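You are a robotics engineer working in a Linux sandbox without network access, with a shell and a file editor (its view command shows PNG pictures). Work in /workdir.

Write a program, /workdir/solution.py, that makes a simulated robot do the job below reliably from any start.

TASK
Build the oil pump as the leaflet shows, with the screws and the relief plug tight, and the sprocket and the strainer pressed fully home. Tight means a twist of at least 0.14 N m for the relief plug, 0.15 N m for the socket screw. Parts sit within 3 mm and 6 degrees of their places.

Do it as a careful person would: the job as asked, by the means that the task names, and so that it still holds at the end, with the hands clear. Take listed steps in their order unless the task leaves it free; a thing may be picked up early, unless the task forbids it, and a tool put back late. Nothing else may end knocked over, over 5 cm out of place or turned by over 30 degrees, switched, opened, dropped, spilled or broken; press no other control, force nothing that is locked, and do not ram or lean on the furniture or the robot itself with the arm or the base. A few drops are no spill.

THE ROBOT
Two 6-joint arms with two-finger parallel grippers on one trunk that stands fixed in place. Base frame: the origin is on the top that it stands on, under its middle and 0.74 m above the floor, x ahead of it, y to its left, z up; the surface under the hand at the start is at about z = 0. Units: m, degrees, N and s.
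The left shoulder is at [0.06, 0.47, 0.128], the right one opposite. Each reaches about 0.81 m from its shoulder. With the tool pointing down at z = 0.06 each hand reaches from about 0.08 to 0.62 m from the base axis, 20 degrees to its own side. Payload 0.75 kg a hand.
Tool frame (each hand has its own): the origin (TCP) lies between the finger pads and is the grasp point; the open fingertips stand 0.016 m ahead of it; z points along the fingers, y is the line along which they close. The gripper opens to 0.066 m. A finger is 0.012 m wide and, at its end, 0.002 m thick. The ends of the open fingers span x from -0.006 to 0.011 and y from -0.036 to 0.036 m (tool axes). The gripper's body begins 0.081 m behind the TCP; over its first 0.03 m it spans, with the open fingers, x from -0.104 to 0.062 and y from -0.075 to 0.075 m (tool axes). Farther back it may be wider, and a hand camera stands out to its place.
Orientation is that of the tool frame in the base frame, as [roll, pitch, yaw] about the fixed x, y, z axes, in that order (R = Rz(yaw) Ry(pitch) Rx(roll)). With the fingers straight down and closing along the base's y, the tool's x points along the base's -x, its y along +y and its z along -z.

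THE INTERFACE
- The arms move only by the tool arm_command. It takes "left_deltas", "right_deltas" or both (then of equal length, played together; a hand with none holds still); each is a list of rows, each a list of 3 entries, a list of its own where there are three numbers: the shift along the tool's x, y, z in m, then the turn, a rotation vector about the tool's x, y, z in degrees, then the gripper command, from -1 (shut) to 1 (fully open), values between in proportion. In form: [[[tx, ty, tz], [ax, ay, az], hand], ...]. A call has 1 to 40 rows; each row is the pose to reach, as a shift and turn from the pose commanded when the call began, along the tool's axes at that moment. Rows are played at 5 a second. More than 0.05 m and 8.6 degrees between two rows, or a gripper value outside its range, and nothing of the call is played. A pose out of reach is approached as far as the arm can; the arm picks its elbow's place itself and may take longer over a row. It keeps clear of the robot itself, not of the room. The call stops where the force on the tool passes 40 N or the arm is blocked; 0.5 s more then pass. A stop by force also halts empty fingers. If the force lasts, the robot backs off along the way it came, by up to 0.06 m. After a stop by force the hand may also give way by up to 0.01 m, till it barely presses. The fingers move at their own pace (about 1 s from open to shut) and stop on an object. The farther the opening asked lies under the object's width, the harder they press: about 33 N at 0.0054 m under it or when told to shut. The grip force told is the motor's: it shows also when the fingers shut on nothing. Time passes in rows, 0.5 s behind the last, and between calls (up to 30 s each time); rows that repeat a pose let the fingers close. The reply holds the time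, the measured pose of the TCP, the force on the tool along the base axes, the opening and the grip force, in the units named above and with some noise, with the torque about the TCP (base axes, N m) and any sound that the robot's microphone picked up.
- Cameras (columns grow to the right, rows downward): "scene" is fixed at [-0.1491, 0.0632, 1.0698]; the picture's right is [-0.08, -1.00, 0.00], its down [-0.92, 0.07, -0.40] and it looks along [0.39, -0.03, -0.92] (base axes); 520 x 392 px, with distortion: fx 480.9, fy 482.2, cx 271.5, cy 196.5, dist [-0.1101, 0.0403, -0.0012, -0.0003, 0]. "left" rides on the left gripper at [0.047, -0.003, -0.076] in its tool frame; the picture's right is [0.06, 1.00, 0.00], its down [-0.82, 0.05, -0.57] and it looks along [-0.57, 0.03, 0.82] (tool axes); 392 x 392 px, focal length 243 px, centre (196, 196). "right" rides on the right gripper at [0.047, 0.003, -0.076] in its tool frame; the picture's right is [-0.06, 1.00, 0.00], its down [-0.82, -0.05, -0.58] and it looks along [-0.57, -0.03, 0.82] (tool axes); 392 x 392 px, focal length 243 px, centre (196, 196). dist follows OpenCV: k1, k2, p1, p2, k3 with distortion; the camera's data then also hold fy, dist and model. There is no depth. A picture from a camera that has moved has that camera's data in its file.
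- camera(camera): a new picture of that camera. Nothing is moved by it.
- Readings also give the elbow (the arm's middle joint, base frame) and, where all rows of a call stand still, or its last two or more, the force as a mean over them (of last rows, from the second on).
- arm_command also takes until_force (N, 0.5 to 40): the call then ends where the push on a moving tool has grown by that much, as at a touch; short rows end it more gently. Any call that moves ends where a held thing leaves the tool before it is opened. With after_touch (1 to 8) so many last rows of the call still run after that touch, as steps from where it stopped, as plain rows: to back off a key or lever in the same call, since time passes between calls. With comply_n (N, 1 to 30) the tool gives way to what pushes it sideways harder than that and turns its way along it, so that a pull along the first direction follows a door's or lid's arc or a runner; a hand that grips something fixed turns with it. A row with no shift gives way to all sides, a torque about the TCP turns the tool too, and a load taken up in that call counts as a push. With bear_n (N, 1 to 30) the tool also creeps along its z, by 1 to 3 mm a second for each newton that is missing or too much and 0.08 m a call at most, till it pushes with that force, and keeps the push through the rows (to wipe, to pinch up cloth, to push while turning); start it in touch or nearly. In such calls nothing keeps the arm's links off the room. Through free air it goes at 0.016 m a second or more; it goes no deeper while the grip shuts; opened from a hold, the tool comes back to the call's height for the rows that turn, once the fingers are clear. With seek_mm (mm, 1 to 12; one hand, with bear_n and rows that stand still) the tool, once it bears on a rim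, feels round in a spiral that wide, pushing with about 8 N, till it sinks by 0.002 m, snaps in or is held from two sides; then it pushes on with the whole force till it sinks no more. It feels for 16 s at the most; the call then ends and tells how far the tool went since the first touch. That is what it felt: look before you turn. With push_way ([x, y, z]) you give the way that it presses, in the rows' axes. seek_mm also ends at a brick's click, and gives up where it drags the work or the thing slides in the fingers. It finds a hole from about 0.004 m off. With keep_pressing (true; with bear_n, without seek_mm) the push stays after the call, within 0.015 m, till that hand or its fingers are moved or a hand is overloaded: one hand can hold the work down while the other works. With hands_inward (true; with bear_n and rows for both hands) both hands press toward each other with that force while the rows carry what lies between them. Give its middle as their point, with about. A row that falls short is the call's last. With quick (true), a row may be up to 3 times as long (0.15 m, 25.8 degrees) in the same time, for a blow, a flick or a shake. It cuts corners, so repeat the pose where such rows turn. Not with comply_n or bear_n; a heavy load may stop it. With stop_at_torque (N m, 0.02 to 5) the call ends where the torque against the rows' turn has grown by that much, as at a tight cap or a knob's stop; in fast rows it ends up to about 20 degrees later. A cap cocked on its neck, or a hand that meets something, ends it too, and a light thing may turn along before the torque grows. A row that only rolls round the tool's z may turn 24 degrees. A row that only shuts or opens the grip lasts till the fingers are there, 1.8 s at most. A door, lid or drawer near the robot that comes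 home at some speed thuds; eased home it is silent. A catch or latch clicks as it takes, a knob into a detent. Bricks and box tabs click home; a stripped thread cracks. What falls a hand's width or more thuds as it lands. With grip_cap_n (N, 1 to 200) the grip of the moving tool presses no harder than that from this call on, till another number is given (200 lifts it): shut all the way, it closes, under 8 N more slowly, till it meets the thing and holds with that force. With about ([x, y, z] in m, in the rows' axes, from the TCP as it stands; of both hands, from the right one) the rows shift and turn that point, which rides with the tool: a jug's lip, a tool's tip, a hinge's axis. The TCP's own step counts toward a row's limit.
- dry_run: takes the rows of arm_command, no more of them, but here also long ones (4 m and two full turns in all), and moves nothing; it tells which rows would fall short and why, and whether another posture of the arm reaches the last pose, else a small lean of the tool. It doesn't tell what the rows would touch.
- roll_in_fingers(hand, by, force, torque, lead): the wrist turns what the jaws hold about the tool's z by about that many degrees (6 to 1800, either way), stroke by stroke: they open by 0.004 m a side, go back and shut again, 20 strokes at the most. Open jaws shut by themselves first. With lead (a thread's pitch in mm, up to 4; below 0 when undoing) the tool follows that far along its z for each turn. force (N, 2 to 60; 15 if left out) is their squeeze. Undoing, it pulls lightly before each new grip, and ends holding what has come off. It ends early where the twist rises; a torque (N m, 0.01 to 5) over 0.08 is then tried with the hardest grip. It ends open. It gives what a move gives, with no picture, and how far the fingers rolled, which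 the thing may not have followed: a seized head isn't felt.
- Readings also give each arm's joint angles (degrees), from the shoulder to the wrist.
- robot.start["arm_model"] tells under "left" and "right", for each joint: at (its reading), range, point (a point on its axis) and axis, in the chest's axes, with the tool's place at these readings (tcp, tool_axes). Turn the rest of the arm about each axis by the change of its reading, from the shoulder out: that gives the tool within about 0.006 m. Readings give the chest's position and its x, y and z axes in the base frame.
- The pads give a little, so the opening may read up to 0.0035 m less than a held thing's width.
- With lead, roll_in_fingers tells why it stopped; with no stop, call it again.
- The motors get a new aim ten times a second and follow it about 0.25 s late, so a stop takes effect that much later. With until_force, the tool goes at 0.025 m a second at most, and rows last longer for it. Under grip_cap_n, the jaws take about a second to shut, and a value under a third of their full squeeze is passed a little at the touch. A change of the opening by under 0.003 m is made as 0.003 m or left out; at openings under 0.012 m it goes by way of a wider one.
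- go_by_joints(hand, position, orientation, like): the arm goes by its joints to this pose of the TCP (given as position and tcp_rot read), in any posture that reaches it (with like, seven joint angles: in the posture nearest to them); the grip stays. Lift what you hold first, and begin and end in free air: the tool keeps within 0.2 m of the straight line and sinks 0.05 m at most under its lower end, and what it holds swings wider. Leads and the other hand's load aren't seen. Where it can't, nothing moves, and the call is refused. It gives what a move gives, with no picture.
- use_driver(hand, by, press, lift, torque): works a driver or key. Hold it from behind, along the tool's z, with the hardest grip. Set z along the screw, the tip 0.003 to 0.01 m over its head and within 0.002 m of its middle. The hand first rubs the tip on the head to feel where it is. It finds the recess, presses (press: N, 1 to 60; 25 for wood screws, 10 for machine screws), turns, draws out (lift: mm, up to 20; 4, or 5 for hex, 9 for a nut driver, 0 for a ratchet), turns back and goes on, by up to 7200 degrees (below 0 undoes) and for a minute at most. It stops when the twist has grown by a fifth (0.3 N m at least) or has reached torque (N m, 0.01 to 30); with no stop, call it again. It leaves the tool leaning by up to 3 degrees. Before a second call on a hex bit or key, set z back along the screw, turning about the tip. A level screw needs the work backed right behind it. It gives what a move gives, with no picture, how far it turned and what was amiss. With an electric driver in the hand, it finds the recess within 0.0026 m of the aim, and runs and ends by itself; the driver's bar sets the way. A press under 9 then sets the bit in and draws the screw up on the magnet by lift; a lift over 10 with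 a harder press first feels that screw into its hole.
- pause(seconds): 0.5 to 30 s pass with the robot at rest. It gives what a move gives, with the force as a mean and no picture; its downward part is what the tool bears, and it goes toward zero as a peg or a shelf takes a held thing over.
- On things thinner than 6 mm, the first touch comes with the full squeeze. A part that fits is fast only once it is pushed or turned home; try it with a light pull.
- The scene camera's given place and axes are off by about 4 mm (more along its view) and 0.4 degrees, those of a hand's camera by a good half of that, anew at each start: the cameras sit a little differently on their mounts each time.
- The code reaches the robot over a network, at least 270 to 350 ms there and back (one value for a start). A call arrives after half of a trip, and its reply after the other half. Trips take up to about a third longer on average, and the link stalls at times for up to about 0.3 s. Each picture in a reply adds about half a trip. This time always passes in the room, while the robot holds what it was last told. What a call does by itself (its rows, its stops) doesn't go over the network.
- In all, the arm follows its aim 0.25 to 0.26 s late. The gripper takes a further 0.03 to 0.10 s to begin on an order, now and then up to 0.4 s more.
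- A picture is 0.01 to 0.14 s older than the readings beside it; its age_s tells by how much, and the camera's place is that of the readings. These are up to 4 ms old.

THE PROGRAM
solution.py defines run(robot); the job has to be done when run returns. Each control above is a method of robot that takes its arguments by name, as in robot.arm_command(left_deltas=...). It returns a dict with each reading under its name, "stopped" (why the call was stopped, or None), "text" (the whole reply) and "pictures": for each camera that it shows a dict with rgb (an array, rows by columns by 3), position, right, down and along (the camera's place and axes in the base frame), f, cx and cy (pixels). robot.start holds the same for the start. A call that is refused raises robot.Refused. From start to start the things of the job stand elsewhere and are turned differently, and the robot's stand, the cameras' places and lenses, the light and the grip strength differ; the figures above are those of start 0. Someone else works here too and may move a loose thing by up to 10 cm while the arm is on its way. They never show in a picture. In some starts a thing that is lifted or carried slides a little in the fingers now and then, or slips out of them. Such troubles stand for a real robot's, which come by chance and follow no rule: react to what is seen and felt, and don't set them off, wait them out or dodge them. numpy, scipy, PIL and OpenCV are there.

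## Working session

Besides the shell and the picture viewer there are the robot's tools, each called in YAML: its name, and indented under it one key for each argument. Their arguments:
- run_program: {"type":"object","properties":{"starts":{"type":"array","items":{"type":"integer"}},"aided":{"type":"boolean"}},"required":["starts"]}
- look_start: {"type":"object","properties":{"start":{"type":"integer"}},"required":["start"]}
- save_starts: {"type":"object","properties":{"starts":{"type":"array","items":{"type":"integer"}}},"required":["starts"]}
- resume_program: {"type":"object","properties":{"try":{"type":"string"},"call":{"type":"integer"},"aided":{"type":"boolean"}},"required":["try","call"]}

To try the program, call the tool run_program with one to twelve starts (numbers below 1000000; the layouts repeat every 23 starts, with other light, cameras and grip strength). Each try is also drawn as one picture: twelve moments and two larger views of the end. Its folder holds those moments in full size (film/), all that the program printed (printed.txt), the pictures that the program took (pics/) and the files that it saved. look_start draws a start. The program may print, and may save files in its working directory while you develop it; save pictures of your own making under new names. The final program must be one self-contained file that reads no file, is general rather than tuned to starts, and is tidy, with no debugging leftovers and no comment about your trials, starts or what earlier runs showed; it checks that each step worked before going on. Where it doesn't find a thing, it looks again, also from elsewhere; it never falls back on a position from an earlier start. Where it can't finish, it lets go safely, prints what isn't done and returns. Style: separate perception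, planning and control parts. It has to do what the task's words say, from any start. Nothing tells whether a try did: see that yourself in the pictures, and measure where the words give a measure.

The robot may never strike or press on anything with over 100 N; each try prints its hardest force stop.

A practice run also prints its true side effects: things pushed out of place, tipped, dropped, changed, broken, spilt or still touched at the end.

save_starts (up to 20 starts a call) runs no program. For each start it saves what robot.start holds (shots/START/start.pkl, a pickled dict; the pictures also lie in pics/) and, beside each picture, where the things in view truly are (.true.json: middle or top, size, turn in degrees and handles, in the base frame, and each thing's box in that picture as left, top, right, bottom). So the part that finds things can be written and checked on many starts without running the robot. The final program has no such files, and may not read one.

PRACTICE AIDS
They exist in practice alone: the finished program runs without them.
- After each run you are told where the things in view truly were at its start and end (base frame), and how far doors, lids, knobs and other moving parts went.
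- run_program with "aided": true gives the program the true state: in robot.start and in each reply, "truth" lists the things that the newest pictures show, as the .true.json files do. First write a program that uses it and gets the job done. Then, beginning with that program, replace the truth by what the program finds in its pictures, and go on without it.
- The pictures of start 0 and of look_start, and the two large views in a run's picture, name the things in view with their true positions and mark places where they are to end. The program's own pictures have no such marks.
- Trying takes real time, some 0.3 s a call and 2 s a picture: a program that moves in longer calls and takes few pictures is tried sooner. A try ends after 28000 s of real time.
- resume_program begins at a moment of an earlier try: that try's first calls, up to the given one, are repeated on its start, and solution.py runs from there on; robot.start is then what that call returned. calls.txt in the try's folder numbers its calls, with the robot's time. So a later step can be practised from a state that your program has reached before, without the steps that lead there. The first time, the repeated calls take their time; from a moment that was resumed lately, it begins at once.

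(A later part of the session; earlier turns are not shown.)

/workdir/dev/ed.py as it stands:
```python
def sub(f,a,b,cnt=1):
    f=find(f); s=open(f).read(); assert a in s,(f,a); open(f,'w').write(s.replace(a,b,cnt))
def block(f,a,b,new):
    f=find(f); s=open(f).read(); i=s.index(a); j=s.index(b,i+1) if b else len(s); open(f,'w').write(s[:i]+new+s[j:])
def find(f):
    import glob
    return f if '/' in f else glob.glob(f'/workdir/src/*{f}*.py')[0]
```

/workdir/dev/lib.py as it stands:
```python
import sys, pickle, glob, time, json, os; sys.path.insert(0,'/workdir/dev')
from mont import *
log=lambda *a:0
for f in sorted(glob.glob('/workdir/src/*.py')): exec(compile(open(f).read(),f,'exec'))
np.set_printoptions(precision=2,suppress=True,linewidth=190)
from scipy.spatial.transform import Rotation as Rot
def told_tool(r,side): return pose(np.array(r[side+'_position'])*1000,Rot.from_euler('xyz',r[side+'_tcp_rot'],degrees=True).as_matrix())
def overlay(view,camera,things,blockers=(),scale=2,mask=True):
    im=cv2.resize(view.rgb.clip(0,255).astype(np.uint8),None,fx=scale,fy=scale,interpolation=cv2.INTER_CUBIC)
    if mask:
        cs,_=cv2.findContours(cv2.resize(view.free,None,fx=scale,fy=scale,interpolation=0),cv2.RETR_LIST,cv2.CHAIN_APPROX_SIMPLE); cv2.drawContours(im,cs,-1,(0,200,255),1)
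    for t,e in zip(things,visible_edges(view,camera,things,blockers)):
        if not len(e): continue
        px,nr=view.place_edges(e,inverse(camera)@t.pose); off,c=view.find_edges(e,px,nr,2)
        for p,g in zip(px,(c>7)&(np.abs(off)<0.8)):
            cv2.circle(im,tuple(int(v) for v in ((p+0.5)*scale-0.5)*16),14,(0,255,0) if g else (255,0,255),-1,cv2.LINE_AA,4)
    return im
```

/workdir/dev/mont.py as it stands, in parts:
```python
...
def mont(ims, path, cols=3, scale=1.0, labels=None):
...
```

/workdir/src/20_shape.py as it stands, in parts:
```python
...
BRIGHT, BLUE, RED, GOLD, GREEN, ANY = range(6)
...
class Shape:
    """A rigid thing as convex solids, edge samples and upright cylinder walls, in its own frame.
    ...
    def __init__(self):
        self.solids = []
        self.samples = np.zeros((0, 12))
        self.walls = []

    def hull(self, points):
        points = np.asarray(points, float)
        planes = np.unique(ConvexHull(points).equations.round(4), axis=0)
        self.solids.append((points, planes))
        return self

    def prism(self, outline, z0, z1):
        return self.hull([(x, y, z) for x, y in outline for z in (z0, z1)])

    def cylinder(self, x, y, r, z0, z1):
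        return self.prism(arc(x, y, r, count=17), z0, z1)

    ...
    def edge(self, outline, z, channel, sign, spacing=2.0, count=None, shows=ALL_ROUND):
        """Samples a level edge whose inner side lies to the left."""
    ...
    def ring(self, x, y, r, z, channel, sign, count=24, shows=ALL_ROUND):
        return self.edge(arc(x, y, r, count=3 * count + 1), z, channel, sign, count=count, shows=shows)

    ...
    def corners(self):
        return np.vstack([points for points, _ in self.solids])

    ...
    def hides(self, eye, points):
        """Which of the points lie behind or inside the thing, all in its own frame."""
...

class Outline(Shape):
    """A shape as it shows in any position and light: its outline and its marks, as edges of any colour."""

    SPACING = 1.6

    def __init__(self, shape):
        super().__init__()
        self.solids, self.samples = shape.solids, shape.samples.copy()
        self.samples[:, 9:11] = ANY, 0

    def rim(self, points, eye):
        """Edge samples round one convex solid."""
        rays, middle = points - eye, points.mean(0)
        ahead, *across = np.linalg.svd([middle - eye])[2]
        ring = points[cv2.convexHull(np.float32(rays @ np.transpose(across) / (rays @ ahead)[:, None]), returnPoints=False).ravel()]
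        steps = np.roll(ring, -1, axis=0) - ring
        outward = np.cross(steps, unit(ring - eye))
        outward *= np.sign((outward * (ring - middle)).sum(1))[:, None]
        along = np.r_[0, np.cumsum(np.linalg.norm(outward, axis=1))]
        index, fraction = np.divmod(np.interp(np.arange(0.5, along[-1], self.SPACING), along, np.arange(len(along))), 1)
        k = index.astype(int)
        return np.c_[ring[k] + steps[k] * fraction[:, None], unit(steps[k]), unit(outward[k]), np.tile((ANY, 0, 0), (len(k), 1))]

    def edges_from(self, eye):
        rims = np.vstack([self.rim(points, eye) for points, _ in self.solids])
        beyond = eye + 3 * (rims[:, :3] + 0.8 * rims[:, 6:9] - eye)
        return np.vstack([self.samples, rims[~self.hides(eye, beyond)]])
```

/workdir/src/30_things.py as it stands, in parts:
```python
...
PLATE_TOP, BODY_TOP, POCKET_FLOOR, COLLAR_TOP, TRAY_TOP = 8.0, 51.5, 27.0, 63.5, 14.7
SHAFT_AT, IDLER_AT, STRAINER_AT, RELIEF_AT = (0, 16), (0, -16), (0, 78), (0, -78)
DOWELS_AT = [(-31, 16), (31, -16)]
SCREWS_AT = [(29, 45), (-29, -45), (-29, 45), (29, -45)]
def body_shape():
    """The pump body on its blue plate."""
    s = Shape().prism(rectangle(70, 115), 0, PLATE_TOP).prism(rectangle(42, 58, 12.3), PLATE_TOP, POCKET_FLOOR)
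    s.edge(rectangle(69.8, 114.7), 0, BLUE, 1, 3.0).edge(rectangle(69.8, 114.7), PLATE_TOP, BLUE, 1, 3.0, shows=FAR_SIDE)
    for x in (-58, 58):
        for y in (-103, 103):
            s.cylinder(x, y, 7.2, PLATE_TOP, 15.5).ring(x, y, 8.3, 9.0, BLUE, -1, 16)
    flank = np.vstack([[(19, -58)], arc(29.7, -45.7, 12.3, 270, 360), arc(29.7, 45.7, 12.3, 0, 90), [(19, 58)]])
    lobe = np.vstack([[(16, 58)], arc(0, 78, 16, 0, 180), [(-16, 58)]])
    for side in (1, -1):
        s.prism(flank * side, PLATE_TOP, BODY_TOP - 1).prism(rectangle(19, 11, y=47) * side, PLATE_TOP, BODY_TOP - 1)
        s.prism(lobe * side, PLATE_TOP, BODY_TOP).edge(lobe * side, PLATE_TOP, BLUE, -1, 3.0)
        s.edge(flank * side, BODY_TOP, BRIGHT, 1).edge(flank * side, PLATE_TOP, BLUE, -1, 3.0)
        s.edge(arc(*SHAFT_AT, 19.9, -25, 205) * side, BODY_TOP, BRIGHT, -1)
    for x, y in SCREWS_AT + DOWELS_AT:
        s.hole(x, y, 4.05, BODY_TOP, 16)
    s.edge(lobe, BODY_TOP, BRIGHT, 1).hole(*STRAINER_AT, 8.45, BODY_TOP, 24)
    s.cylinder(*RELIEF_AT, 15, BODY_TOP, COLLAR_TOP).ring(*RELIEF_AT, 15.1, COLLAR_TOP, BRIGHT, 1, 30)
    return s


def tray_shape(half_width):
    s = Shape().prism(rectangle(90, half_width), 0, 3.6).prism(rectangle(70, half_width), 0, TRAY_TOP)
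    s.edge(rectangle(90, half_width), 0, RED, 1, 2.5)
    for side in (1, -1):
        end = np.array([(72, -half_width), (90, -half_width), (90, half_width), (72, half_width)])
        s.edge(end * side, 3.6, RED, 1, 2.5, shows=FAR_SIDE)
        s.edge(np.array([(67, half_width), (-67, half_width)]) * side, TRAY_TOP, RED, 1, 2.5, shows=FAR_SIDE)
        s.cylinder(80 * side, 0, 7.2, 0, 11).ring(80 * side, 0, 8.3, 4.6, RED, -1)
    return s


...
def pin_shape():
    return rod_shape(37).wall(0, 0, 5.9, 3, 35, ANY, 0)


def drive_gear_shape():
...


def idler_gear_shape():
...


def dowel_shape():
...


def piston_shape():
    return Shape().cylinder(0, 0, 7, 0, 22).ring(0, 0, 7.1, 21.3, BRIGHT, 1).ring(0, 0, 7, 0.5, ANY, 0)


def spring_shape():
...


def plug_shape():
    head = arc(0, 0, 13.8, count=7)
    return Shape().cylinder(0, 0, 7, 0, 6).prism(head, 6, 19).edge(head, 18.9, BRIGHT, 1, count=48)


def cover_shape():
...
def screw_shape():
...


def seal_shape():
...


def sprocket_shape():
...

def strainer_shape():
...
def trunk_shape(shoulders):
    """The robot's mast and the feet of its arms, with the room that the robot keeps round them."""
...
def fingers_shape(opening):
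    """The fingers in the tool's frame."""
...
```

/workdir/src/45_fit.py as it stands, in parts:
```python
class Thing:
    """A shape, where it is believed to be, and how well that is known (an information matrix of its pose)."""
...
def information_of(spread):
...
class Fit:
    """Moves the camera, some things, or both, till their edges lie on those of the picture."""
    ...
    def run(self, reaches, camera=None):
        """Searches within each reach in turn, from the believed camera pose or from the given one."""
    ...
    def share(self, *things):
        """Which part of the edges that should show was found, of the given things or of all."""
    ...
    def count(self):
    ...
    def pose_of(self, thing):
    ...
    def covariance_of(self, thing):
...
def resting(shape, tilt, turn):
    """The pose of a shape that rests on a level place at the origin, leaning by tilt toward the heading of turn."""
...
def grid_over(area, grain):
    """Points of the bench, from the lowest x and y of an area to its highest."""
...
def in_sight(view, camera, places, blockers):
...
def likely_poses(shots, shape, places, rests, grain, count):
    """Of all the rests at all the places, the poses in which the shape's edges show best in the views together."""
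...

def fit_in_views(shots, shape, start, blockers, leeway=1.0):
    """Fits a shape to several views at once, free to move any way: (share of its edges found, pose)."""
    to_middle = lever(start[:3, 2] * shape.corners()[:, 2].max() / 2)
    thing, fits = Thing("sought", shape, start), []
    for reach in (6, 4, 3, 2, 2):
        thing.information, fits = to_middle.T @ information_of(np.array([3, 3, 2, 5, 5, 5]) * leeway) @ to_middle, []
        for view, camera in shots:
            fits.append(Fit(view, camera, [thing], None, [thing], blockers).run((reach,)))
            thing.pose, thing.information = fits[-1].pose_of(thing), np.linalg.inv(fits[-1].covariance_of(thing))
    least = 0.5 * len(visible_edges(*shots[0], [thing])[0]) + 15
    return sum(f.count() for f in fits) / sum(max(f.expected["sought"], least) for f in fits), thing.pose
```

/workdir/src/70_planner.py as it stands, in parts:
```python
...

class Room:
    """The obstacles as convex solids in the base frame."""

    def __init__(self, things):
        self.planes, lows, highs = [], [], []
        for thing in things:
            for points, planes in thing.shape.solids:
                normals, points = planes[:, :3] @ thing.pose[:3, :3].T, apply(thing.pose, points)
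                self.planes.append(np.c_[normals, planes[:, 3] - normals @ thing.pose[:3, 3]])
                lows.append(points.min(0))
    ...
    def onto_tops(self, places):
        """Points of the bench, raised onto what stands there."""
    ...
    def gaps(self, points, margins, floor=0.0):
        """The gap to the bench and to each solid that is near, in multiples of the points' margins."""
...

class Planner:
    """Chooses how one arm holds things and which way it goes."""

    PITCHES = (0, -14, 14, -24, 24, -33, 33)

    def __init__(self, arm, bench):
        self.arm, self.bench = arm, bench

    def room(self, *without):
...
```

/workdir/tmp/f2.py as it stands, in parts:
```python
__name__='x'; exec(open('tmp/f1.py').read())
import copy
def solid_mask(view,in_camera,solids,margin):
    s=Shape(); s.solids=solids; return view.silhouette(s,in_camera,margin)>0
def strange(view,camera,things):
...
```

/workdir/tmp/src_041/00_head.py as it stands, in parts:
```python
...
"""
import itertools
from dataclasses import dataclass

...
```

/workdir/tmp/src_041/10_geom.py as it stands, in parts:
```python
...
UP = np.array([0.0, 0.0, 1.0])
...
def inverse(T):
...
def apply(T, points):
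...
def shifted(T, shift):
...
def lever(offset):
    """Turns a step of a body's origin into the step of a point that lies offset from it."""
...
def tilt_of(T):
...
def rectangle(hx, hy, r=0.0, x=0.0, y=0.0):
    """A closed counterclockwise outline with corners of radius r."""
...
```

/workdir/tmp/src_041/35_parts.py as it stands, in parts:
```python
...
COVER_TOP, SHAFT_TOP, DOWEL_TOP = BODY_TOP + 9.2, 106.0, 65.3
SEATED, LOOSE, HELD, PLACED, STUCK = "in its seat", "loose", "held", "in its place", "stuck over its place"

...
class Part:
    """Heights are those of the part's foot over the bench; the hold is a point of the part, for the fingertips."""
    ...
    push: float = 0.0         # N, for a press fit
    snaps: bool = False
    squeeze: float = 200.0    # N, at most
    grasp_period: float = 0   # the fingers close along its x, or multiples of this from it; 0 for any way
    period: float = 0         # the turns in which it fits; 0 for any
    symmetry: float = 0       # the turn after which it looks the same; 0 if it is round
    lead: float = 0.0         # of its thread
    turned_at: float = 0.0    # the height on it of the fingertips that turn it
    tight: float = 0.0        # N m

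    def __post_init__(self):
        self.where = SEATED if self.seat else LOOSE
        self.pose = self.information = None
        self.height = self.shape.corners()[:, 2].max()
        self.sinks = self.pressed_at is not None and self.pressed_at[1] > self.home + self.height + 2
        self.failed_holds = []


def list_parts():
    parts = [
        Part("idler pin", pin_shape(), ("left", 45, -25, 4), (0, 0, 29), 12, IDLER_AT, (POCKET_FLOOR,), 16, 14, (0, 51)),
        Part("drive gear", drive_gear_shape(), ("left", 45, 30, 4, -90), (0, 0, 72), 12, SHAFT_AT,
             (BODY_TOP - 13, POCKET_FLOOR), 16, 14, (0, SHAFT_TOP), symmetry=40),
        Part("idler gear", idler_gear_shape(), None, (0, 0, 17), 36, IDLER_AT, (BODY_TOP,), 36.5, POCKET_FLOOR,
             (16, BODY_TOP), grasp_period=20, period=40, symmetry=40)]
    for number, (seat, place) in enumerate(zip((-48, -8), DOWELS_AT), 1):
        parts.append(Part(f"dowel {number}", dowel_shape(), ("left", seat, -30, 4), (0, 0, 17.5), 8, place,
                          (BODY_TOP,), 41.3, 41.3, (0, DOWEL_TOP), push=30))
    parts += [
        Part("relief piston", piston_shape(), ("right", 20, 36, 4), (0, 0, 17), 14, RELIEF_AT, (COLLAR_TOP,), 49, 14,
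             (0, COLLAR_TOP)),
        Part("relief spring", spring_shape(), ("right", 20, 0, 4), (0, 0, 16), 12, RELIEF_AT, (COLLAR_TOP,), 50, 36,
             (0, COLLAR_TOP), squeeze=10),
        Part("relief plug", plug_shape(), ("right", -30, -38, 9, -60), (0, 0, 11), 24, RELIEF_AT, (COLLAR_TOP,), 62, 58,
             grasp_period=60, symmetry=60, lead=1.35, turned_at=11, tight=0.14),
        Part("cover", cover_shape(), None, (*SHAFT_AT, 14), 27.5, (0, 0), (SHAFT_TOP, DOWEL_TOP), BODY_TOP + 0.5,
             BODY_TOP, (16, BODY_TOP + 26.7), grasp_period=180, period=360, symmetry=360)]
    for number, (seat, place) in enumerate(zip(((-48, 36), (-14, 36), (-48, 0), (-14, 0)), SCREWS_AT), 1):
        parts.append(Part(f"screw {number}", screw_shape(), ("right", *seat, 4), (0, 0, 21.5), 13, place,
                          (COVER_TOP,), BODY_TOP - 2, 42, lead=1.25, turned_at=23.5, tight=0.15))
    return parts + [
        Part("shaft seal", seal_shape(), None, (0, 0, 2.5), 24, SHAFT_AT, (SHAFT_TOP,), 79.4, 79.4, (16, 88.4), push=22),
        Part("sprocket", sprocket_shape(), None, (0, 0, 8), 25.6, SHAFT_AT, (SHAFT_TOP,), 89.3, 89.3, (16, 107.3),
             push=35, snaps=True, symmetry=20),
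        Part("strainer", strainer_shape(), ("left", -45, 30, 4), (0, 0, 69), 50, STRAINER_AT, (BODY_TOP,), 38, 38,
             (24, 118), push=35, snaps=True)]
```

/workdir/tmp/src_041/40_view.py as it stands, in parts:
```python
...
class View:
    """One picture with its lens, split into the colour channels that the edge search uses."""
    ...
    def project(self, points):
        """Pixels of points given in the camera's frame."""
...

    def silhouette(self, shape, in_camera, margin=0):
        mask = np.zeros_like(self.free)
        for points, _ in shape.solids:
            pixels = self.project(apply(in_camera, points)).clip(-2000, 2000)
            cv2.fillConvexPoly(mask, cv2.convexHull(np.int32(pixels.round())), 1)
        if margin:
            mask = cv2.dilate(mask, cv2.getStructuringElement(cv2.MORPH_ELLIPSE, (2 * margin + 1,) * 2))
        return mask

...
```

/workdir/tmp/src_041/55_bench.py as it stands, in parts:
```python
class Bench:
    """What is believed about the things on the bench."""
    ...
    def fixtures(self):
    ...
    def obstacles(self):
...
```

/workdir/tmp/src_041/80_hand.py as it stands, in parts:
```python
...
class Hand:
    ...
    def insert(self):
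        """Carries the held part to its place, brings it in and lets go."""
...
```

```bash
cd /workdir && cp -r src tmp/src_042 && cat > tmp/edit1.py <<'E'
import sys; sys.path.insert(0,'/workdir/dev')
from ed import *
# ---- shapes
s=open(find('70_')).read(); i=s.index('class Room:'); j=s.index('class Planner:'); room=s[i:j]; open(find('70_'),'w').write(s[:i]+s[j:])
block('20_','class Outline(Shape):','    def rim(self','''class Patch(Shape):
    """A shape's outline from any side, as the edge of a bright patch."""

    SPACING = 1.6

    def __init__(self, shape):
        super().__init__()
        self.solids = shape.solids

''')
sub('20_','np.tile((ANY, 0, 0), (len(k), 1))]','np.tile((BRIGHT, 1, 0), (len(k), 1))]')
sub('20_','        return np.vstack([self.samples, rims[~self.hides(eye, beyond)]])\n\n\n','        return rims[~self.hides(eye, beyond)]\n\n\n'+room)
sub('20_','''    """The obstacles as convex solids in the base frame."""''','''    """Things as convex solids in the base frame."""''')
sub('20_','''        self.walls = []

''','''        self.walls = []
        self.plain = 0

    def painted(self):
        """Notes that the solids so far are of one plain colour."""
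        self.plain = len(self.solids)
        return self

''')
sub('30_','Shape().prism(rectangle(70, 115), 0, PLATE_TOP).prism(','Shape().prism(rectangle(70, 115), 0, PLATE_TOP).painted().prism(')
sub('30_','.prism(rectangle(70, half_width), 0, TRAY_TOP)\n','.prism(rectangle(70, half_width), 0, TRAY_TOP).painted()\n')
sub('30_','''    return Shape().cylinder(0, 0, 7, 0, 22).ring(0, 0, 7.1, 21.3, BRIGHT, 1).ring(0, 0, 7, 0.5, ANY, 0)''',
'''    s = Shape().cylinder(0, 0, 7, 0, 22).ring(0, 0, 7.1, 21.3, BRIGHT, 1).ring(0, 0, 7, 0.5, ANY, 0)
    return s.ring(0, 0, 7, 5.2, ANY, 0).ring(0, 0, 7, 7.3, ANY, 0)''')
sub('30_','''    return Shape().cylinder(0, 0, 7, 0, 6).prism(head, 6, 19).edge(head, 18.9, BRIGHT, 1, count=48)''',
'''    s = Shape().cylinder(0, 0, 7, 0, 6).ring(0, 0, 7, 0.3, ANY, 0)
    return s.prism(head, 6, 19).edge(head, 18.9, BRIGHT, 1, count=48)''')
# ---- parts
sub('35_','''SEATED, LOOSE, HELD, PLACED, STUCK = "in its seat", "loose", "held", "in its place", "stuck over its place"''',
'''SEATED, LOOSE, HELD, PLACED, STUCK = "in its seat", "upright on the bench", "held", "in its place", "stuck over its place"
LOST, ASTRAY = "out of sight", "lying any way"''')
sub('35_','''    tight: float = 0.0        # N m
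''','''    tight: float = 0.0        # N m
    rests: tuple = (0, 90)    # the tilts at which it may lie on a level place
    reversible: bool = False  # both of its ends are alike
    waist: float = 0.0        # the height on it at which it is taken to be stood up, if not its middle
''')
sub('35_','''        self.failed_holds = []
''','''        self.middle = UP * self.height / 2
        self.failed_holds = []
''')
block('35_','def list_parts():',None,'''def list_parts():
    parts = [
        Part("idler pin", pin_shape(), ("left", 45, -25, 4), (0, 0, 29), 12, IDLER_AT, (POCKET_FLOOR,), 16, 14, (0, 51),
             reversible=True),
        Part("drive gear", drive_gear_shape(), ("left", 45, 30, 4, -90), (0, 0, 72), 12, SHAFT_AT,
             (BODY_TOP - 13, POCKET_FLOOR), 16, 14, (0, SHAFT_TOP), symmetry=40, waist=49),
        Part("idler gear", idler_gear_shape(), None, (0, 0, 17), 36, IDLER_AT, (BODY_TOP,), 36.5, POCKET_FLOOR,
             (16, BODY_TOP), grasp_period=20, period=40, symmetry=40, reversible=True)]
    for number, (seat, place) in enumerate(zip((-48, -8), DOWELS_AT), 1):
        parts.append(Part(f"dowel {number}", dowel_shape(), ("left", seat, -30, 4), (0, 0, 17.5), 8, place,
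                          (BODY_TOP,), 41.3, 41.3, (0, DOWEL_TOP), push=30, reversible=True))
    parts += [
        Part("relief piston", piston_shape(), ("right", 20, 36, 4), (0, 0, 17), 14, RELIEF_AT, (COLLAR_TOP,), 49, 14,
             (0, COLLAR_TOP), rests=(0, 90, 180)),
        Part("relief spring", spring_shape(), ("right", 20, 0, 4), (0, 0, 16), 12, RELIEF_AT, (COLLAR_TOP,), 50, 36,
             (0, COLLAR_TOP), squeeze=10, reversible=True),
        Part("relief plug", plug_shape(), ("right", -30, -38, 9, -60), (0, 0, 11), 24, RELIEF_AT, (COLLAR_TOP,), 62, 58,
             grasp_period=60, symmetry=60, lead=1.35, turned_at=11, tight=0.14, rests=(0, 90, 47, 180), waist=13),
        Part("cover", cover_shape(), None, (*SHAFT_AT, 14), 27.5, (0, 0), (SHAFT_TOP, DOWEL_TOP), BODY_TOP + 0.5,
             BODY_TOP, (16, BODY_TOP + 26.7), grasp_period=180, period=360, symmetry=360, rests=(0,))]
    for number, (seat, place) in enumerate(zip(((-48, 36), (-14, 36), (-48, 0), (-14, 0)), SCREWS_AT), 1):
        parts.append(Part(f"screw {number}", screw_shape(), ("right", *seat, 4), (0, 0, 21.5), 13, place, (COVER_TOP,),
                          BODY_TOP - 2, 42, lead=1.25, turned_at=23.5, tight=0.15, rests=(0, 81, 180), waist=24))
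    return parts + [
        Part("shaft seal", seal_shape(), None, (0, 0, 2.5), 24, SHAFT_AT, (SHAFT_TOP,), 79.4, 79.4, (16, 88.4), push=22,
             reversible=True),
        Part("sprocket", sprocket_shape(), None, (0, 0, 8), 25.6, SHAFT_AT, (SHAFT_TOP,), 89.3, 89.3, (16, 107.3),
             push=35, snaps=True, symmetry=20, rests=(0, 180)),
        Part("strainer", strainer_shape(), ("left", -45, 30, 4), (0, 0, 69), 50, STRAINER_AT, (BODY_TOP,), 38, 38,
             (24, 118), push=35, snaps=True, rests=(0, 76, 180), waist=74)]


''')
block('45_','def fit_in_views(',None,'')
sub('00_','import itertools\n','import copy\nimport itertools\n')
sub('40_','''    def silhouette(self, shape, in_camera, margin=0):
        mask = np.zeros_like(self.free)
        for points, _ in shape.solids:
''','''    def silhouette(self, shape, in_camera, margin=0, solids=slice(None)):
        mask = np.zeros_like(self.free)
        for points, _ in shape.solids[solids]:
''')
open('/workdir/src/56_search.py','w').write('''def strangeness(view, camera, things):
    """A view that is bright where the colour is not that of the bench, the plate or the tray that should show there."""
    known, grounds = view.free == 0, []
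    for thing in things:
        in_camera, plain = inverse(camera) @ thing.pose, thing.shape.plain
        known |= view.silhouette(thing.shape, in_camera, 1, slice(plain, None)) > 0
        grounds.append(view.silhouette(thing.shape, in_camera, 0, slice(plain)) > 0)
    red, green, blue = np.moveaxis(np.log(view.smooth + 12), 2, 0)
    colour, least = np.dstack([red - green, blue - green, green]), np.full(known.shape, 9.0)
    for ground in grounds + [~np.any(grounds, axis=0)]:
        if (ground & ~known).sum() > 50:
            usual = np.median(colour[ground & ~known], axis=0)
            like = np.float32(ground & ~known & (np.linalg.norm((colour - usual) * (1, 1, 0.25), axis=2) < 0.2))
            sums = cv2.GaussianBlur(np.dstack([colour * like[..., None], like]), (0, 0), 20) + 0.02 * np.r_[usual, 1]
            off = colour - sums[..., :3] / sums[..., 3:]
            strange = np.linalg.norm(off[..., :2], axis=2) / (0.1 + 0.35 * np.linalg.norm(usual[:2]))
            strange += np.maximum(off[..., 2] - 0.1, 0) / 0.4 + np.maximum(-off[..., 2] - 0.6, 0) / 0.6
            least = np.where(cv2.dilate(np.uint8(ground), np.ones((7, 7))), np.minimum(least, strange), least)
    patches = cv2.morphologyEx(np.float32(np.clip((least - 0.35) / 0.8, 0, 1) * ~known), cv2.MORPH_OPEN, np.ones((3, 3)))
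    result = copy.copy(view)
    result.rgb, result.free = np.dstack([100 * patches] * 3), np.uint8(~known)
    result.smooth = cv2.GaussianBlur(result.rgb, (0, 0), 0.8)
    return result


class Search:
    """Finds a part that may lie any way, in one view or several: by its patch of strange colour and by its marks."""

    LEVEL, LEANING = (1.5, 1.5, 0.1, 0.05, 0.05, 3.0), (2.0, 2.0, 1.5, 4.0, 4.0, 4.0)

    def __init__(self, bench, part):
        self.part, self.patch = part, Patch(part.shape)
        self.things = [t for t in bench.obstacles() if t is not part]
        self.ground = Room([bench.body, *bench.trays.values()])
        self.plain_views, self.strange_views = [], []

    def add(self, view, camera):
        self.plain_views.append((view, camera))
        self.strange_views.append((strangeness(view, camera, self.things), camera))

    def rests(self, tilts, grain):
        shape, rests = self.part.shape, []
        for tilt in tilts:
            span = 360 if tilt % 180 else self.part.symmetry
            radius = np.linalg.norm(apply(resting(shape, tilt, 0), shape.corners())[:, :2], axis=1).max()
            turns = np.linspace(0, span, int(np.radians(span) * radius / (2 * grain)) + 1, endpoint=False)
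            rests += [resting(shape, tilt, turn) for turn in turns]
        return rests

    def filled(self, T):
        """How much stranger the part's patch is than what lies round it."""
        scores = []
        for view, camera in self.strange_views:
            inner, border, outer = (view.silhouette(self.patch, inverse(camera) @ T, margin) for margin in (0, 1, 4))
            inside, around = (view.rgb[mask * view.free > 0, 0] / 100 for mask in (inner, outer - border))
            scores.append(inside.sum() / max(len(inside), 0.6 * inner.sum(), 1) - (around.mean() if len(around) else 1))
        return np.mean(scores)

    def marked(self, T):
        """Which share of the part's marks shows; few marks count for less."""
        thing = Thing("sought", self.part.shape, T)
        fits = [Fit(view, camera, [thing], blockers=self.things).run((2,)) for view, camera in self.plain_views]
        return np.mean([fit.count() / max(fit.expected["sought"], 60) for fit in fits])

    def score(self, T):
        marked = self.marked(T)
        return max(self.filled(T), marked) + 0.25 * marked

    def fit(self, views, shape, start, spread):
        thing, to_middle = Thing("sought", shape, start), lever(start[:3, :3] @ self.part.middle)
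        for reach in (6, 4, 3, 2):
            thing.information = to_middle.T @ information_of(spread) @ to_middle
            for view, camera in views:
                fit = Fit(view, camera, [thing], None, [thing], self.things).run((reach,))
                thing.pose, thing.information = fit.pose_of(thing), np.linalg.inv(fit.covariance_of(thing))
        return thing.pose

    def poses_near(self, point, reach, grain, leaning=False):
        """Where the part may be: (score, pose), best first. Leaning poses are tried if asked, and count for less."""
        places = self.ground.onto_tops(grid_over(point[:2] + np.outer((-1, 1), (reach, reach)), grain))
        places, found = places[in_sight(*self.plain_views[0], places, ())], []
        ways = [(self.strange_views, self.patch, self.part.rests), (self.plain_views, self.part.shape, (0,))]
        for (views, shape, tilts), lift in itertools.product(ways, (0, 7) if leaning else (0,)):
            rests = self.rests(tilts, grain)
            for start in likely_poses(views, shape, places + UP * lift, rests, grain, 5) if len(places) else []:
                for spread in [self.LEVEL] * (lift == 0) + [self.LEANING] * leaning:
                    T = self.fit(views, shape, start, spread)
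                    found.append((self.score(T) - 0.07 * (spread is self.LEANING), T))
        return sorted(found, key=lambda item: -item[0])


''')
E
python tmp/edit1.py && cat > tmp/f4.py <<'E'
exec(open('dev/lib.py').read())
def load():
    for s in (7,11):
        D=pickle.load(open(f'runs/040_start{s}/drops.pkl','rb'))
        for a,b in zip(D[::2],D[1::2]):
            shots=[]; bench=Bench(Thing('robot',trunk_shape([(60,470,0),(60,-470,0)]))); th=dict(a['things'])
            for t in bench.fixtures()+bench.parts: t.pose=th.get(t.name)
            for d in (a,b):
                v=View(d['pic']); v.free=1-v.silhouette(fingers_shape(d['opening']),inverse(d['mount']),3); shots.append((v,d['cam']))
            yield s,bench.part(a['name']),shots,a,bench
if __name__=='__main__':
  ims=[];lab=[]
  for n,(s,part,shots,d,bench) in enumerate(load()):
    if len(sys.argv)>1 and n%2!=int(sys.argv[1]): continue
    t0=time.time(); c=d['centre']; w=Search(bench,part); w.add(*shots[0]); res=w.poses_near(c+(23,-31,0),140,2.2); t1=time.time()
    mid=lambda T:apply(T,part.middle); good=[r for r in res if np.linalg.norm(mid(r[1])-c)<15]
    w.add(*shots[1]); r2=w.poses_near(c+(3,-4,0),18,1.5,True); T=r2[0][1]
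    print(s,part.name[-9:],f"{t1-t0:.0f}s {time.time()-t1:.0f}s wide {good[0][0] if good else 0:.2f} false {max([r[0] for r in res if np.linalg.norm(mid(r[1])-c)>=15]+[0]):.2f} | {r2[0][0]:.2f} f{w.filled(T):.2f} m{w.marked(T):.2f}",(mid(T)-c).round(1),f"tilt {tilt_of(T):.0f}/{d['truth']['tilt']} next {max([r[0] for r in r2 if r[1][:3,2]@T[:3,2]<0.9]+[0]):.2f}",flush=True)
    v,cam=shots[1]; im=overlay(v,cam,[Thing('x',w.patch,T)],w.things,scale=2,mask=False); x,y=np.int32(v.project(apply(inverse(cam),mid(T)))*2); ims.append(np.pad(im,((110,110),(110,110),(0,0)))[y:y+220,x:x+220]); lab.append(part.name)
  mont(ims,f'tmp/a{sys.argv[1]}.png',6,1,lab)
E
export OMP_NUM_THREADS=1 OPENBLAS_NUM_THREADS=1; (timeout 550 python tmp/f4.py 0 > tmp/o0.txt 2>&1 &  timeout 550 python tmp/f4.py 1 > tmp/o1.txt 2>&1; wait); cat tmp/o0.txt tmp/o1.txt | sed -E 's/  +/ /g'
```

```text
7 idler pin 2s 2s wide 0.81 false 0.48 | 0.82 f0.39 m0.71 [11.7 3.6 5.2] tilt 15/90 next 0.74
7 dowel 1 1s 1s wide 0.83 false 0.83 | 0.84 f0.50 m0.72 [-8.7 3.3 13.6] tilt 15/90 next 0.84
7 cover 14s 7s wide 0.43 false 0.87 | 1.03 f0.06 m0.88 [-0.5 1.4 0.7] tilt 10/10 next 0.00
7 ef spring 1s 1s wide 0.84 false 0.65 | 0.76 f0.71 m0.17 [-0.9 -0.3 -0. ] tilt 90/89 next 0.75
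7 screw 1 2s 1s wide 0.35 false 0.68 | 0.41 f0.35 m0.23 [ 2.2 -9.8 8.9] tilt 0/81 next 0.40
11 idler pin 2s 2s wide 0.92 false 0.59 | 0.57 f0.59 m0.20 [-1.1 1.4 4.2] tilt 90/90 next 0.57
11 dowel 1 1s 1s wide 0.92 false 0.90 | 0.95 f0.79 m0.65 [ 0.1 0.5 -0.1] tilt 90/90 next 0.92
11 dler gear 3s 2s wide 0.73 false 0.00 | 0.70 f0.58 m0.48 [-0.4 1. -0.9] tilt 90/90 next 0.65
11 ef piston 1s 1s wide 1.05 false 0.67 | 1.03 f0.93 m0.41 [-0. -1.2 0.1] tilt 90/90 next 0.99
11 lief plug 4s 2s wide 1.14 false 0.27 | 1.04 f0.89 m0.59 [-0.4 -2.6 -0.6] tilt 0/180 next 0.94
11 screw 2 2s 1s wide 1.02 false 0.88 | 1.01 f0.84 m0.68 [-0.2 -0.5 0.2] tilt 0/0 next 0.67
11 sprocket 1s 1s wide 0.68 false 0.35 | 0.62 f0.54 m0.35 [ 1.5 -0.3 0. ] tilt 180/180 next 0.62
7 rive gear 5s 3s wide 1.06 false 0.63 | 1.10 f0.50 m0.88 [-0.4 0.7 -0. ] tilt 0/0 next 0.56
7 strainer 6s 4s wide 0.99 false 0.55 | 0.96 f0.83 m0.54 [0.7 0.1 0.3] tilt 76/75 next 0.29
7 ef piston 2s 1s wide 1.09 false 1.04 | 1.09 f0.95 m0.57 [ 0.5 -0.9 -0.3] tilt 90/90 next 1.03
7 lief plug 4s 2s wide 0.92 false 0.40 | 0.94 f0.88 m0.23 [ 0.5 -1.9 1.2] tilt 47/47 next 0.88
7 screw 2 2s 1s wide 0.74 false 0.54 | 0.74 f0.69 m0.20 [-0.1 0.5 0.9] tilt 81/81 next 0.57
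11 rive gear 5s 3s wide 0.69 false 0.53 | 0.63 f0.59 m0.17 [-0. -0.5 6.4] tilt 90/90 next 0.27
11 strainer 6s 4s wide 0.66 false 0.34 | 0.62 f0.55 m0.30 [ 1.5 -1.5 0.2] tilt 76/76 next 0.24
11 cover 15s 5s wide 0.45 false 0.90 | 1.09 f0.08 m0.93 [-0.2 0.9 0.6] tilt 7/7 next 0.00
11 ef spring 1s 1s wide 0.98 false 0.94 | 0.96 f0.86 m0.42 [-0.3 -1. -0.6] tilt 0/0 next 0.60
11 screw 1 2s 1s wide 0.85 false 0.92 | 0.84 f-1.00 m0.68 [ 0.4 0.3 -0.5] tilt 0/0 next 0.36
11 haft seal 2s 1s wide 1.02 false 0.12 | 0.99 f0.96 m0.13 [-2.2 -0.6 0. ] tilt 0/0 next 0.92
```

```bash
cd /workdir && cat > tmp/edit2.py <<'E'
import sys; sys.path.insert(0,'/workdir/dev')
from ed import *
sub('56_','max(fit.expected["sought"], 60)','max(fit.expected["sought"], 130)')
sub('56_','''        marked = self.marked(T)
        return max(self.filled(T), marked) + 0.25 * marked
''','''        marked, corners = self.marked(T), apply(T, self.part.shape.corners())
        afloat = abs(self.ground.gaps(corners, np.full(len(corners), 10.0)).min()) * 10
        return max(self.filled(T), marked) + 0.4 * marked - 0.04 * max(afloat - 1, 0)
''')
E
python tmp/edit2.py; sed -i 's/c+(3,-4,0),18,1.5,True/c+(3,-4,0),24,1.5,True/' tmp/f4.py
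export OMP_NUM_THREADS=1 OPENBLAS_NUM_THREADS=1; (timeout 550 python tmp/f4.py 0 > tmp/o0.txt 2>&1 &  timeout 550 python tmp/f4.py 1 > tmp/o1.txt 2>&1; wait); cat tmp/o0.txt tmp/o1.txt | sed -E 's/  +/ /g; s/[0-9]+s [0-9]+s //'
```

```text
7 idler pin wide 0.82 false 0.29 | 0.74 f0.67 m0.17 [ 0.4 -1.3 0.1] tilt 90/90 next 0.73
7 dowel 1 wide 0.74 false 0.70 | 0.80 f0.68 m0.28 [-0.9 0.5 -0. ] tilt 90/90 next 0.79
7 cover wide 0.47 false 0.47 | 1.16 f0.06 m0.88 [-0.5 1.4 0.7] tilt 10/10 next 0.00
7 ef spring wide 0.82 false 0.65 | 0.75 f0.71 m0.08 [-0.9 -0.3 -0. ] tilt 90/89 next 0.74
7 screw 1 wide 0.33 false 0.67 | 0.39 f0.35 m0.11 [ 2.2 -9.8 8.9] tilt 0/81 next 0.37
11 idler pin wide 0.90 false 0.46 | 0.56 f0.59 m0.10 [-1.1 1.4 4.2] tilt 90/90 next 0.55
11 dowel 1 wide 0.88 false 0.69 | 0.91 f0.79 m0.30 [ 0.1 0.5 -0.1] tilt 90/90 next 0.89
11 dler gear wide 0.80 false 0.00 | 0.73 f0.58 m0.38 [-0.4 1. -0.9] tilt 90/90 next 0.62
11 ef piston wide 1.02 false 0.37 | 1.01 f0.93 m0.20 [-0. -1.2 0.1] tilt 90/90 next 0.97
11 lief plug wide 1.09 false 0.14 | 1.00 f0.89 m0.27 [-0.4 -2.6 -0.6] tilt 0/180 next 0.93
11 screw 2 wide 0.98 false 0.87 | 0.96 f0.84 m0.32 [-0.2 -0.5 0.2] tilt 0/0 next 0.65
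11 sprocket wide 0.68 false 0.38 | 0.66 f0.43 m0.54 [0.1 0.6 3.8] tilt 14/180 next 0.63
7 rive gear wide 1.19 false 0.65 | 1.24 f0.50 m0.88 [-0.4 0.7 -0. ] tilt 0/0 next 0.59
7 strainer wide 1.06 false 0.58 | 1.04 f0.83 m0.53 [0.7 0.1 0.3] tilt 76/75 next 0.20
7 ef piston wide 1.05 false 0.76 | 1.06 f0.95 m0.27 [ 0.5 -0.9 -0.3] tilt 90/90 next 1.02
7 lief plug wide 0.91 false 0.20 | 0.92 f0.88 m0.11 [ 0.5 -1.9 1.2] tilt 47/47 next 0.87
7 screw 2 wide 0.73 false 0.53 | 0.73 f0.69 m0.09 [-0.1 0.5 0.9] tilt 81/81 next 0.56
11 rive gear wide 0.59 false 0.40 | 0.60 f0.59 m0.17 [-0. -0.5 6.4] tilt 90/90 next 0.30
11 strainer wide 0.71 false 0.38 | 0.66 f0.55 m0.27 [ 1.5 -1.5 0.2] tilt 76/76 next 0.15
11 cover wide 0.50 false 0.71 | 1.23 f0.08 m0.93 [-0.2 0.9 0.6] tilt 7/7 next 0.00
11 ef spring wide 0.95 false 0.94 | 0.93 f0.86 m0.19 [-0.3 -1. -0.6] tilt 0/0 next 0.59
11 screw 1 wide 0.44 false 0.90 | 0.44 f-1.00 m0.31 [ 0.4 0.3 -0.5] tilt 0/0 next 0.36
11 haft seal wide 1.01 false 0.06 | 0.98 f0.96 m0.06 [-2.2 -0.6 0. ] tilt 0/0 next 0.72
```

View /workdir/tmp/a0.png

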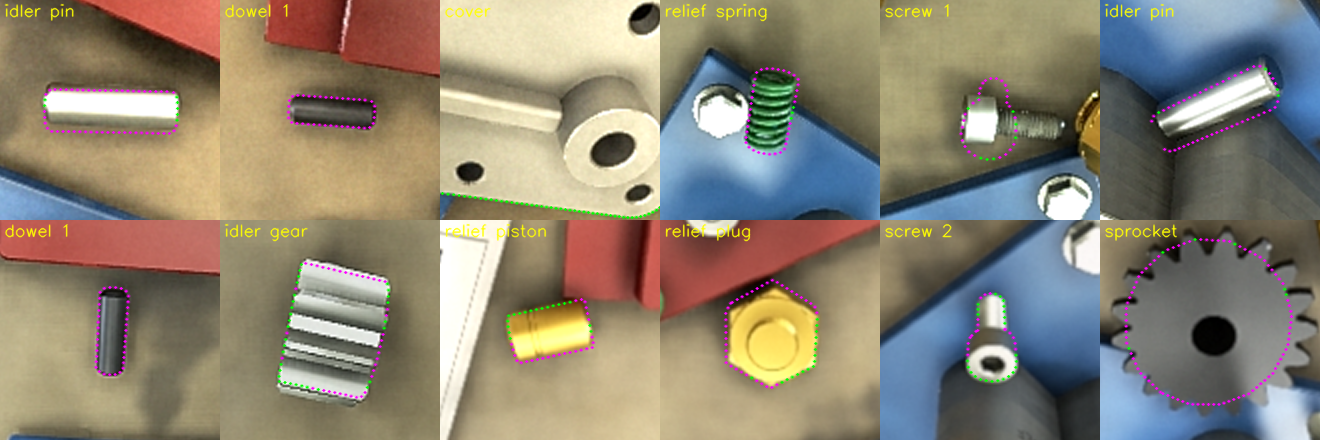

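```bash
cd /workdir && for s in 2 3 4 6 8 12 14 15; do echo -n "$s: "; grep -hE "lowered (49.5|62)|pressed [0-9]+ (49.5|62)" runs/041_start$s/log.txt | sed -E 's/  +/ /g; s/\[ /[/g' | awk '{printf "%s%s/%s ", substr($3,1,1), ($3=="pressed"?$4:""), ($3=="pressed"?$8:$7)}'; echo; done; grep -hE "measured (screw|relief plug)" runs/041_start{4,8}/log.txt | sed -E 's/  +/ /g; s/\[ /[/g; s/np.float64//g' | cut -c1-170
```

```text
2: l/0.84 l/-0.38 l/0.47 l/0.37 l/0.19 
3: l/0.54 l/-0.13 l/-0.68 l/-0.02 l/-0.06 
4: l/1.29 l/1.83 p4/1.43 l/0.01 l/0.47 l/1.38 
6: 
8: l/0.28 l/-0.21 l/-0.33 l/-0.04 l/-0.05 
12: l/1.86 p4/0.94 l/1.24 l/-0.34 l/-0.82 l/1.09 
14: l/0.87 l/-0.18 l/-0.21 l/-0.25 l/-0.68 
15: l/0.02 l/-0.19 l/0.49 l/0.03 l/-0.94 
 261 538 measured relief plug [(0.73, 0.2), (0.71, 1.6)] true-believed [-0.24 -0.13 0.28] yaw 105.0 (135.9) tilt 0 z [0.062, 0.082]
 355 735 measured screw 1 [(0.78, -1.5), (0.81, 0.6), (0.61, 3.1), (0.36, 10.0)] true-believed [0.19 0.1 -0.07] yaw 99.0 (-165.2) tilt 0 z [0.05, 0.078]
 385 794 measured screw 2 [(0.83, -0.8), (0.83, -0.1), (0.44, 0.8), (0.27, 11.2)] true-believed [-0.06 -0.08 0.31] yaw -121.0 (-29.9) tilt 0 z [0.049, 0.077]
 411 850 measured screw 3 [(0.67, -1.6), (0.72, 1.3), (0.64, 4.6), (0.28, 9.2)] true-believed [0.01 -0.01 -0.76] yaw -14.0 (74.8) tilt 0 z [0.05, 0.078]
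 439 910 measured screw 4 [(0.11, -1.0), (0.11, 3.9), (0.05, 8.4), (0.08, 13.2)] true-believed [1.89 -0.04 1.5 ] yaw -34.0 (59.8) tilt 16 z [0.048, 0.08]
 251 520 measured relief plug [(0.46, -1.0), (0.5, 1.4)] true-believed [-0.04 0.12 -0.88] yaw -165.0 (-134.3) tilt 0 z [0.062, 0.082]
 356 744 measured screw 1 [(0.81, -0.3), (0.78, 1.6), (0.64, 3.9), (0.47, 7.6)] true-believed [0.2 0.15 0.8 ] yaw 26.0 (135.2) tilt 0 z [0.05, 0.078]
 385 798 measured screw 2 [(0.81, -0.7), (0.81, -0.0), (0.17, 4.3), (0.22, 10.9)] true-believed [0.15 -0.08 0.22] yaw -122.0 (-29.9) tilt 0 z [0.049, 0.077]
 406 841 measured screw 3 [(0.78, -0.8), (0.75, 1.3), (0.5, 4.1), (0.33, 8.2)] true-believed [0.26 -0.06 0.29] yaw 28.0 (120.2) tilt 0 z [0.049, 0.077]
 431 896 measured screw 4 [(0.78, -0.7), (0.75, -0.1), (0.14, 7.3), (0.11, 12.7)] true-believed [-0.12 -0.06 1.2 ] yaw -15.0 (74.9) tilt 0 z [0.05, 0.078]
```

```bash
cd /workdir && cat > tmp/g1.py <<'E'
exec(open('dev/lib.py').read())
G=pickle.load(open('tmp/grasps.pkl','rb')); P={p.name:p for p in list_parts()}
def fit(g,slide,spread=(0.6,0.15,0.4,0.5,0.7),fingers=False):
    part=P[g['name']]; v=View(g['pic']); v.free=1-v.silhouette(fingers_shape(g['op']),inverse(g['M']),3)
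    start=shifted(g['grasp'],-slide*g['tool'][2,:3]); th=Thing(part.name,part.shape,start); to=lever(start[:3,:3]@part.hold)
    th.information=to.T@information_of([*spread,3.0 if part.period else 0.3])@to
    f=Fit(v,g['M'],[th],None,[th]).run((8,6,4,3,2,2) if slide==0 else (5,4,3,2,2)); T=f.pose_of(th)
    d=apply(g['tool']@T,part.middle)-apply(g['tool']@g['grasp'],part.middle)
    return f.share(),f.count(),g['tb']-d
if __name__=='__main__':
  for g in G:
    if g['tb'][2]<-2 :
        print(g['s'],g['name'],int(g['first']),g['tb'].round(1),' '.join(f"| {s:.2f} {c} {np.hypot(*e[:2]):.1f},{e[2]:.1f}" for s,c,e in [fit(g,z) for z in (0,2.5,5,7.5)]))
  import collections; D=collections.defaultdict(list)
  for g in G:
    if g['tb'][2]>=-2 and g['first']: r=[fit(g,z) for z in (0,2.5,5,7.5)]; D[g['name'].rstrip(' 1234')].append([x[0] for x in r]+[max(x[0] for x in r[1:])-r[0][0]])
  for k,v in D.items(): v=np.array(v); print(k,len(v),v[:,:4].mean(0),'worst adv',np.sort(v[:,4])[-3:])
E
python tmp/g1.py
```

```text
6 drive gear 1 [-0.8 -0.6 -3.5] | 0.75 85 1.0,-2.9 | 0.88 101 0.6,-0.7 | 0.89 103 0.9,1.4 | 0.88 103 1.5,3.4
6 drive gear 0 [ 0.6 -0.9 -3.4] | 0.80 92 1.1,-3.1 | 0.90 104 0.3,-0.9 | 0.91 107 0.3,1.2 | 0.87 103 0.9,3.7
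8 shaft seal 1 [-0.3 -0.  -2.5] | 0.53 10 0.6,-2.1 | 0.95 18 0.1,0.0 | 0.63 12 0.3,2.3 | 0.53 10 0.3,5.1
8 shaft seal 0 [-0.5  0.2 -2.3] | 0.47 9 0.8,-2.0 | 0.89 17 0.4,0.2 | 0.63 12 0.2,2.5 | 0.53 10 0.2,5.3
9 drive gear 1 [-0.1 -0.  -5.4] | 0.58 67 1.5,-4.7 | 0.66 76 0.7,-2.5 | 0.80 95 0.1,-0.3 | 0.81 98 0.7,1.9
9 drive gear 0 [ 0.2 -1.3 -5.4] | 0.67 78 1.3,-5.1 | 0.78 91 0.8,-2.8 | 0.84 99 0.8,-0.7 | 0.79 96 1.0,1.8
12 sprocket 1 [ 0.2  0.1 -5.4] | 0.28 24 1.1,-4.9 | 0.24 21 0.8,-2.4 | 0.42 36 0.6,0.3 | 0.55 47 0.7,2.5
12 sprocket 0 [-0.4 -0.8 -6. ] | 0.31 27 0.7,-5.4 | 0.36 31 0.7,-2.9 | 0.47 40 0.8,-0.5 | 0.43 37 0.8,1.5
idler pin 9 [0.8  0.78 0.63 0.62] worst adv [0.01 0.05 0.05]
drive gear 7 [0.87 0.88 0.84 0.74] worst adv [0.01 0.03 0.03]
idler gear 8 [0.58 0.52 0.38 0.21] worst adv [-0.05 -0.04 -0.03]
dowel 16 [0.96 0.93 0.57 0.41] worst adv [0.12 0.12 0.2 ]
relief piston 8 [0.58 0.69 0.69 0.4 ] worst adv [0.14 0.16 0.53]
relief spring 8 [0.96 0.4  0.52 0.33] worst adv [-0.28 -0.17  0.  ]
relief plug 8 [0.43 0.42 0.48 0.38] worst adv [0.12 0.16 0.31]
cover 7 [0.62 0.61 0.49 0.27] worst adv [-0.02  0.01  0.02]
screw 28 [0.52 0.52 0.43 0.35] worst adv [0.11 0.17 0.17]
shaft seal 4 [0.73 0.76 0.63 0.53] worst adv [0.12 0.17 0.75]
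sprocket 1 [0.43 0.53 0.47 0.36] worst adv [0.1]
strainer 2 [0.54 0.47 0.48 0.39] worst adv [-0.06 -0.01]
```

```bash
cd /workdir && cat > tmp/g2.py <<'E'
__name__='x'; exec(open('tmp/g1.py').read())
import collections; D=collections.defaultdict(list)
for g in G:
    r=[fit(g,z) for z in (0,2.5,5,7.5)]; k=int(np.argmax([x[1]-(4+2*z if z else 0) for x,z in zip(r,(0,2.5,5,7.5))]))
    if k: print(g['s'],g['name'],k,g['tb'].round(1),r[k][2].round(1),[x[1] for x in r])
    ok=r[0][0]>.45 and r[0][1]>12
    if g['tb'][2]>-2: D[g['name'].rstrip(' 1234')].append([np.hypot(*g['tb'][:2]),np.hypot(*(r[0][2] if ok else g['tb'])[:2]),ok])
for k,v in D.items(): v=np.array(v); print(k,len(v),np.sqrt((v**2).mean(0)),v[:,1].max().round(1))
E
python tmp/g2.py
```

```text
3 relief piston 1 [ 0.2 -0.1  0.9] [-0.  -1.   3.3] [12, 30, 34, 22]
6 drive gear 1 [-0.8 -0.6 -3.5] [-0.5 -0.4 -0.7] [85, 101, 103, 103]
6 drive gear 1 [ 0.6 -0.9 -3.4] [ 0.2 -0.3 -0.9] [92, 104, 107, 103]
8 sprocket 1 [-0.5  0.  -0.1] [-0.6  0.2  2.4] [41, 51, 46, 35]
9 drive gear 2 [-0.1 -0.  -5.4] [ 0.1  0.  -0.3] [67, 76, 95, 98]
9 drive gear 2 [ 0.2 -1.3 -5.4] [-0.7 -0.2 -0.7] [78, 91, 99, 96]
12 sprocket 3 [ 0.2  0.1 -5.4] [0.2 0.7 2.5] [24, 21, 36, 47]
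idler pin 18 [0.93 0.91 0.91] 1.3
drive gear 14 [0.61 0.65 1.  ] 1.2
idler gear 16 [0.73 0.64 0.9 ] 1.1
dowel 32 [0.52 0.52 0.  ] 0.8
relief piston 16 [0.61 0.51 0.87] 0.9
relief spring 16 [0.69 0.69 0.  ] 1.0
relief plug 16 [0.54 0.5  0.79] 0.9
cover 14 [1.   0.91 1.  ] 1.3
screw 57 [0.64 0.64 0.78] 1.3
shaft seal 8 [1.18 1.13 0.87] 2.5
sprocket 2 [0.46 0.38 0.71] 0.5
strainer 4 [0.52 0.57 1.  ] 0.7
```

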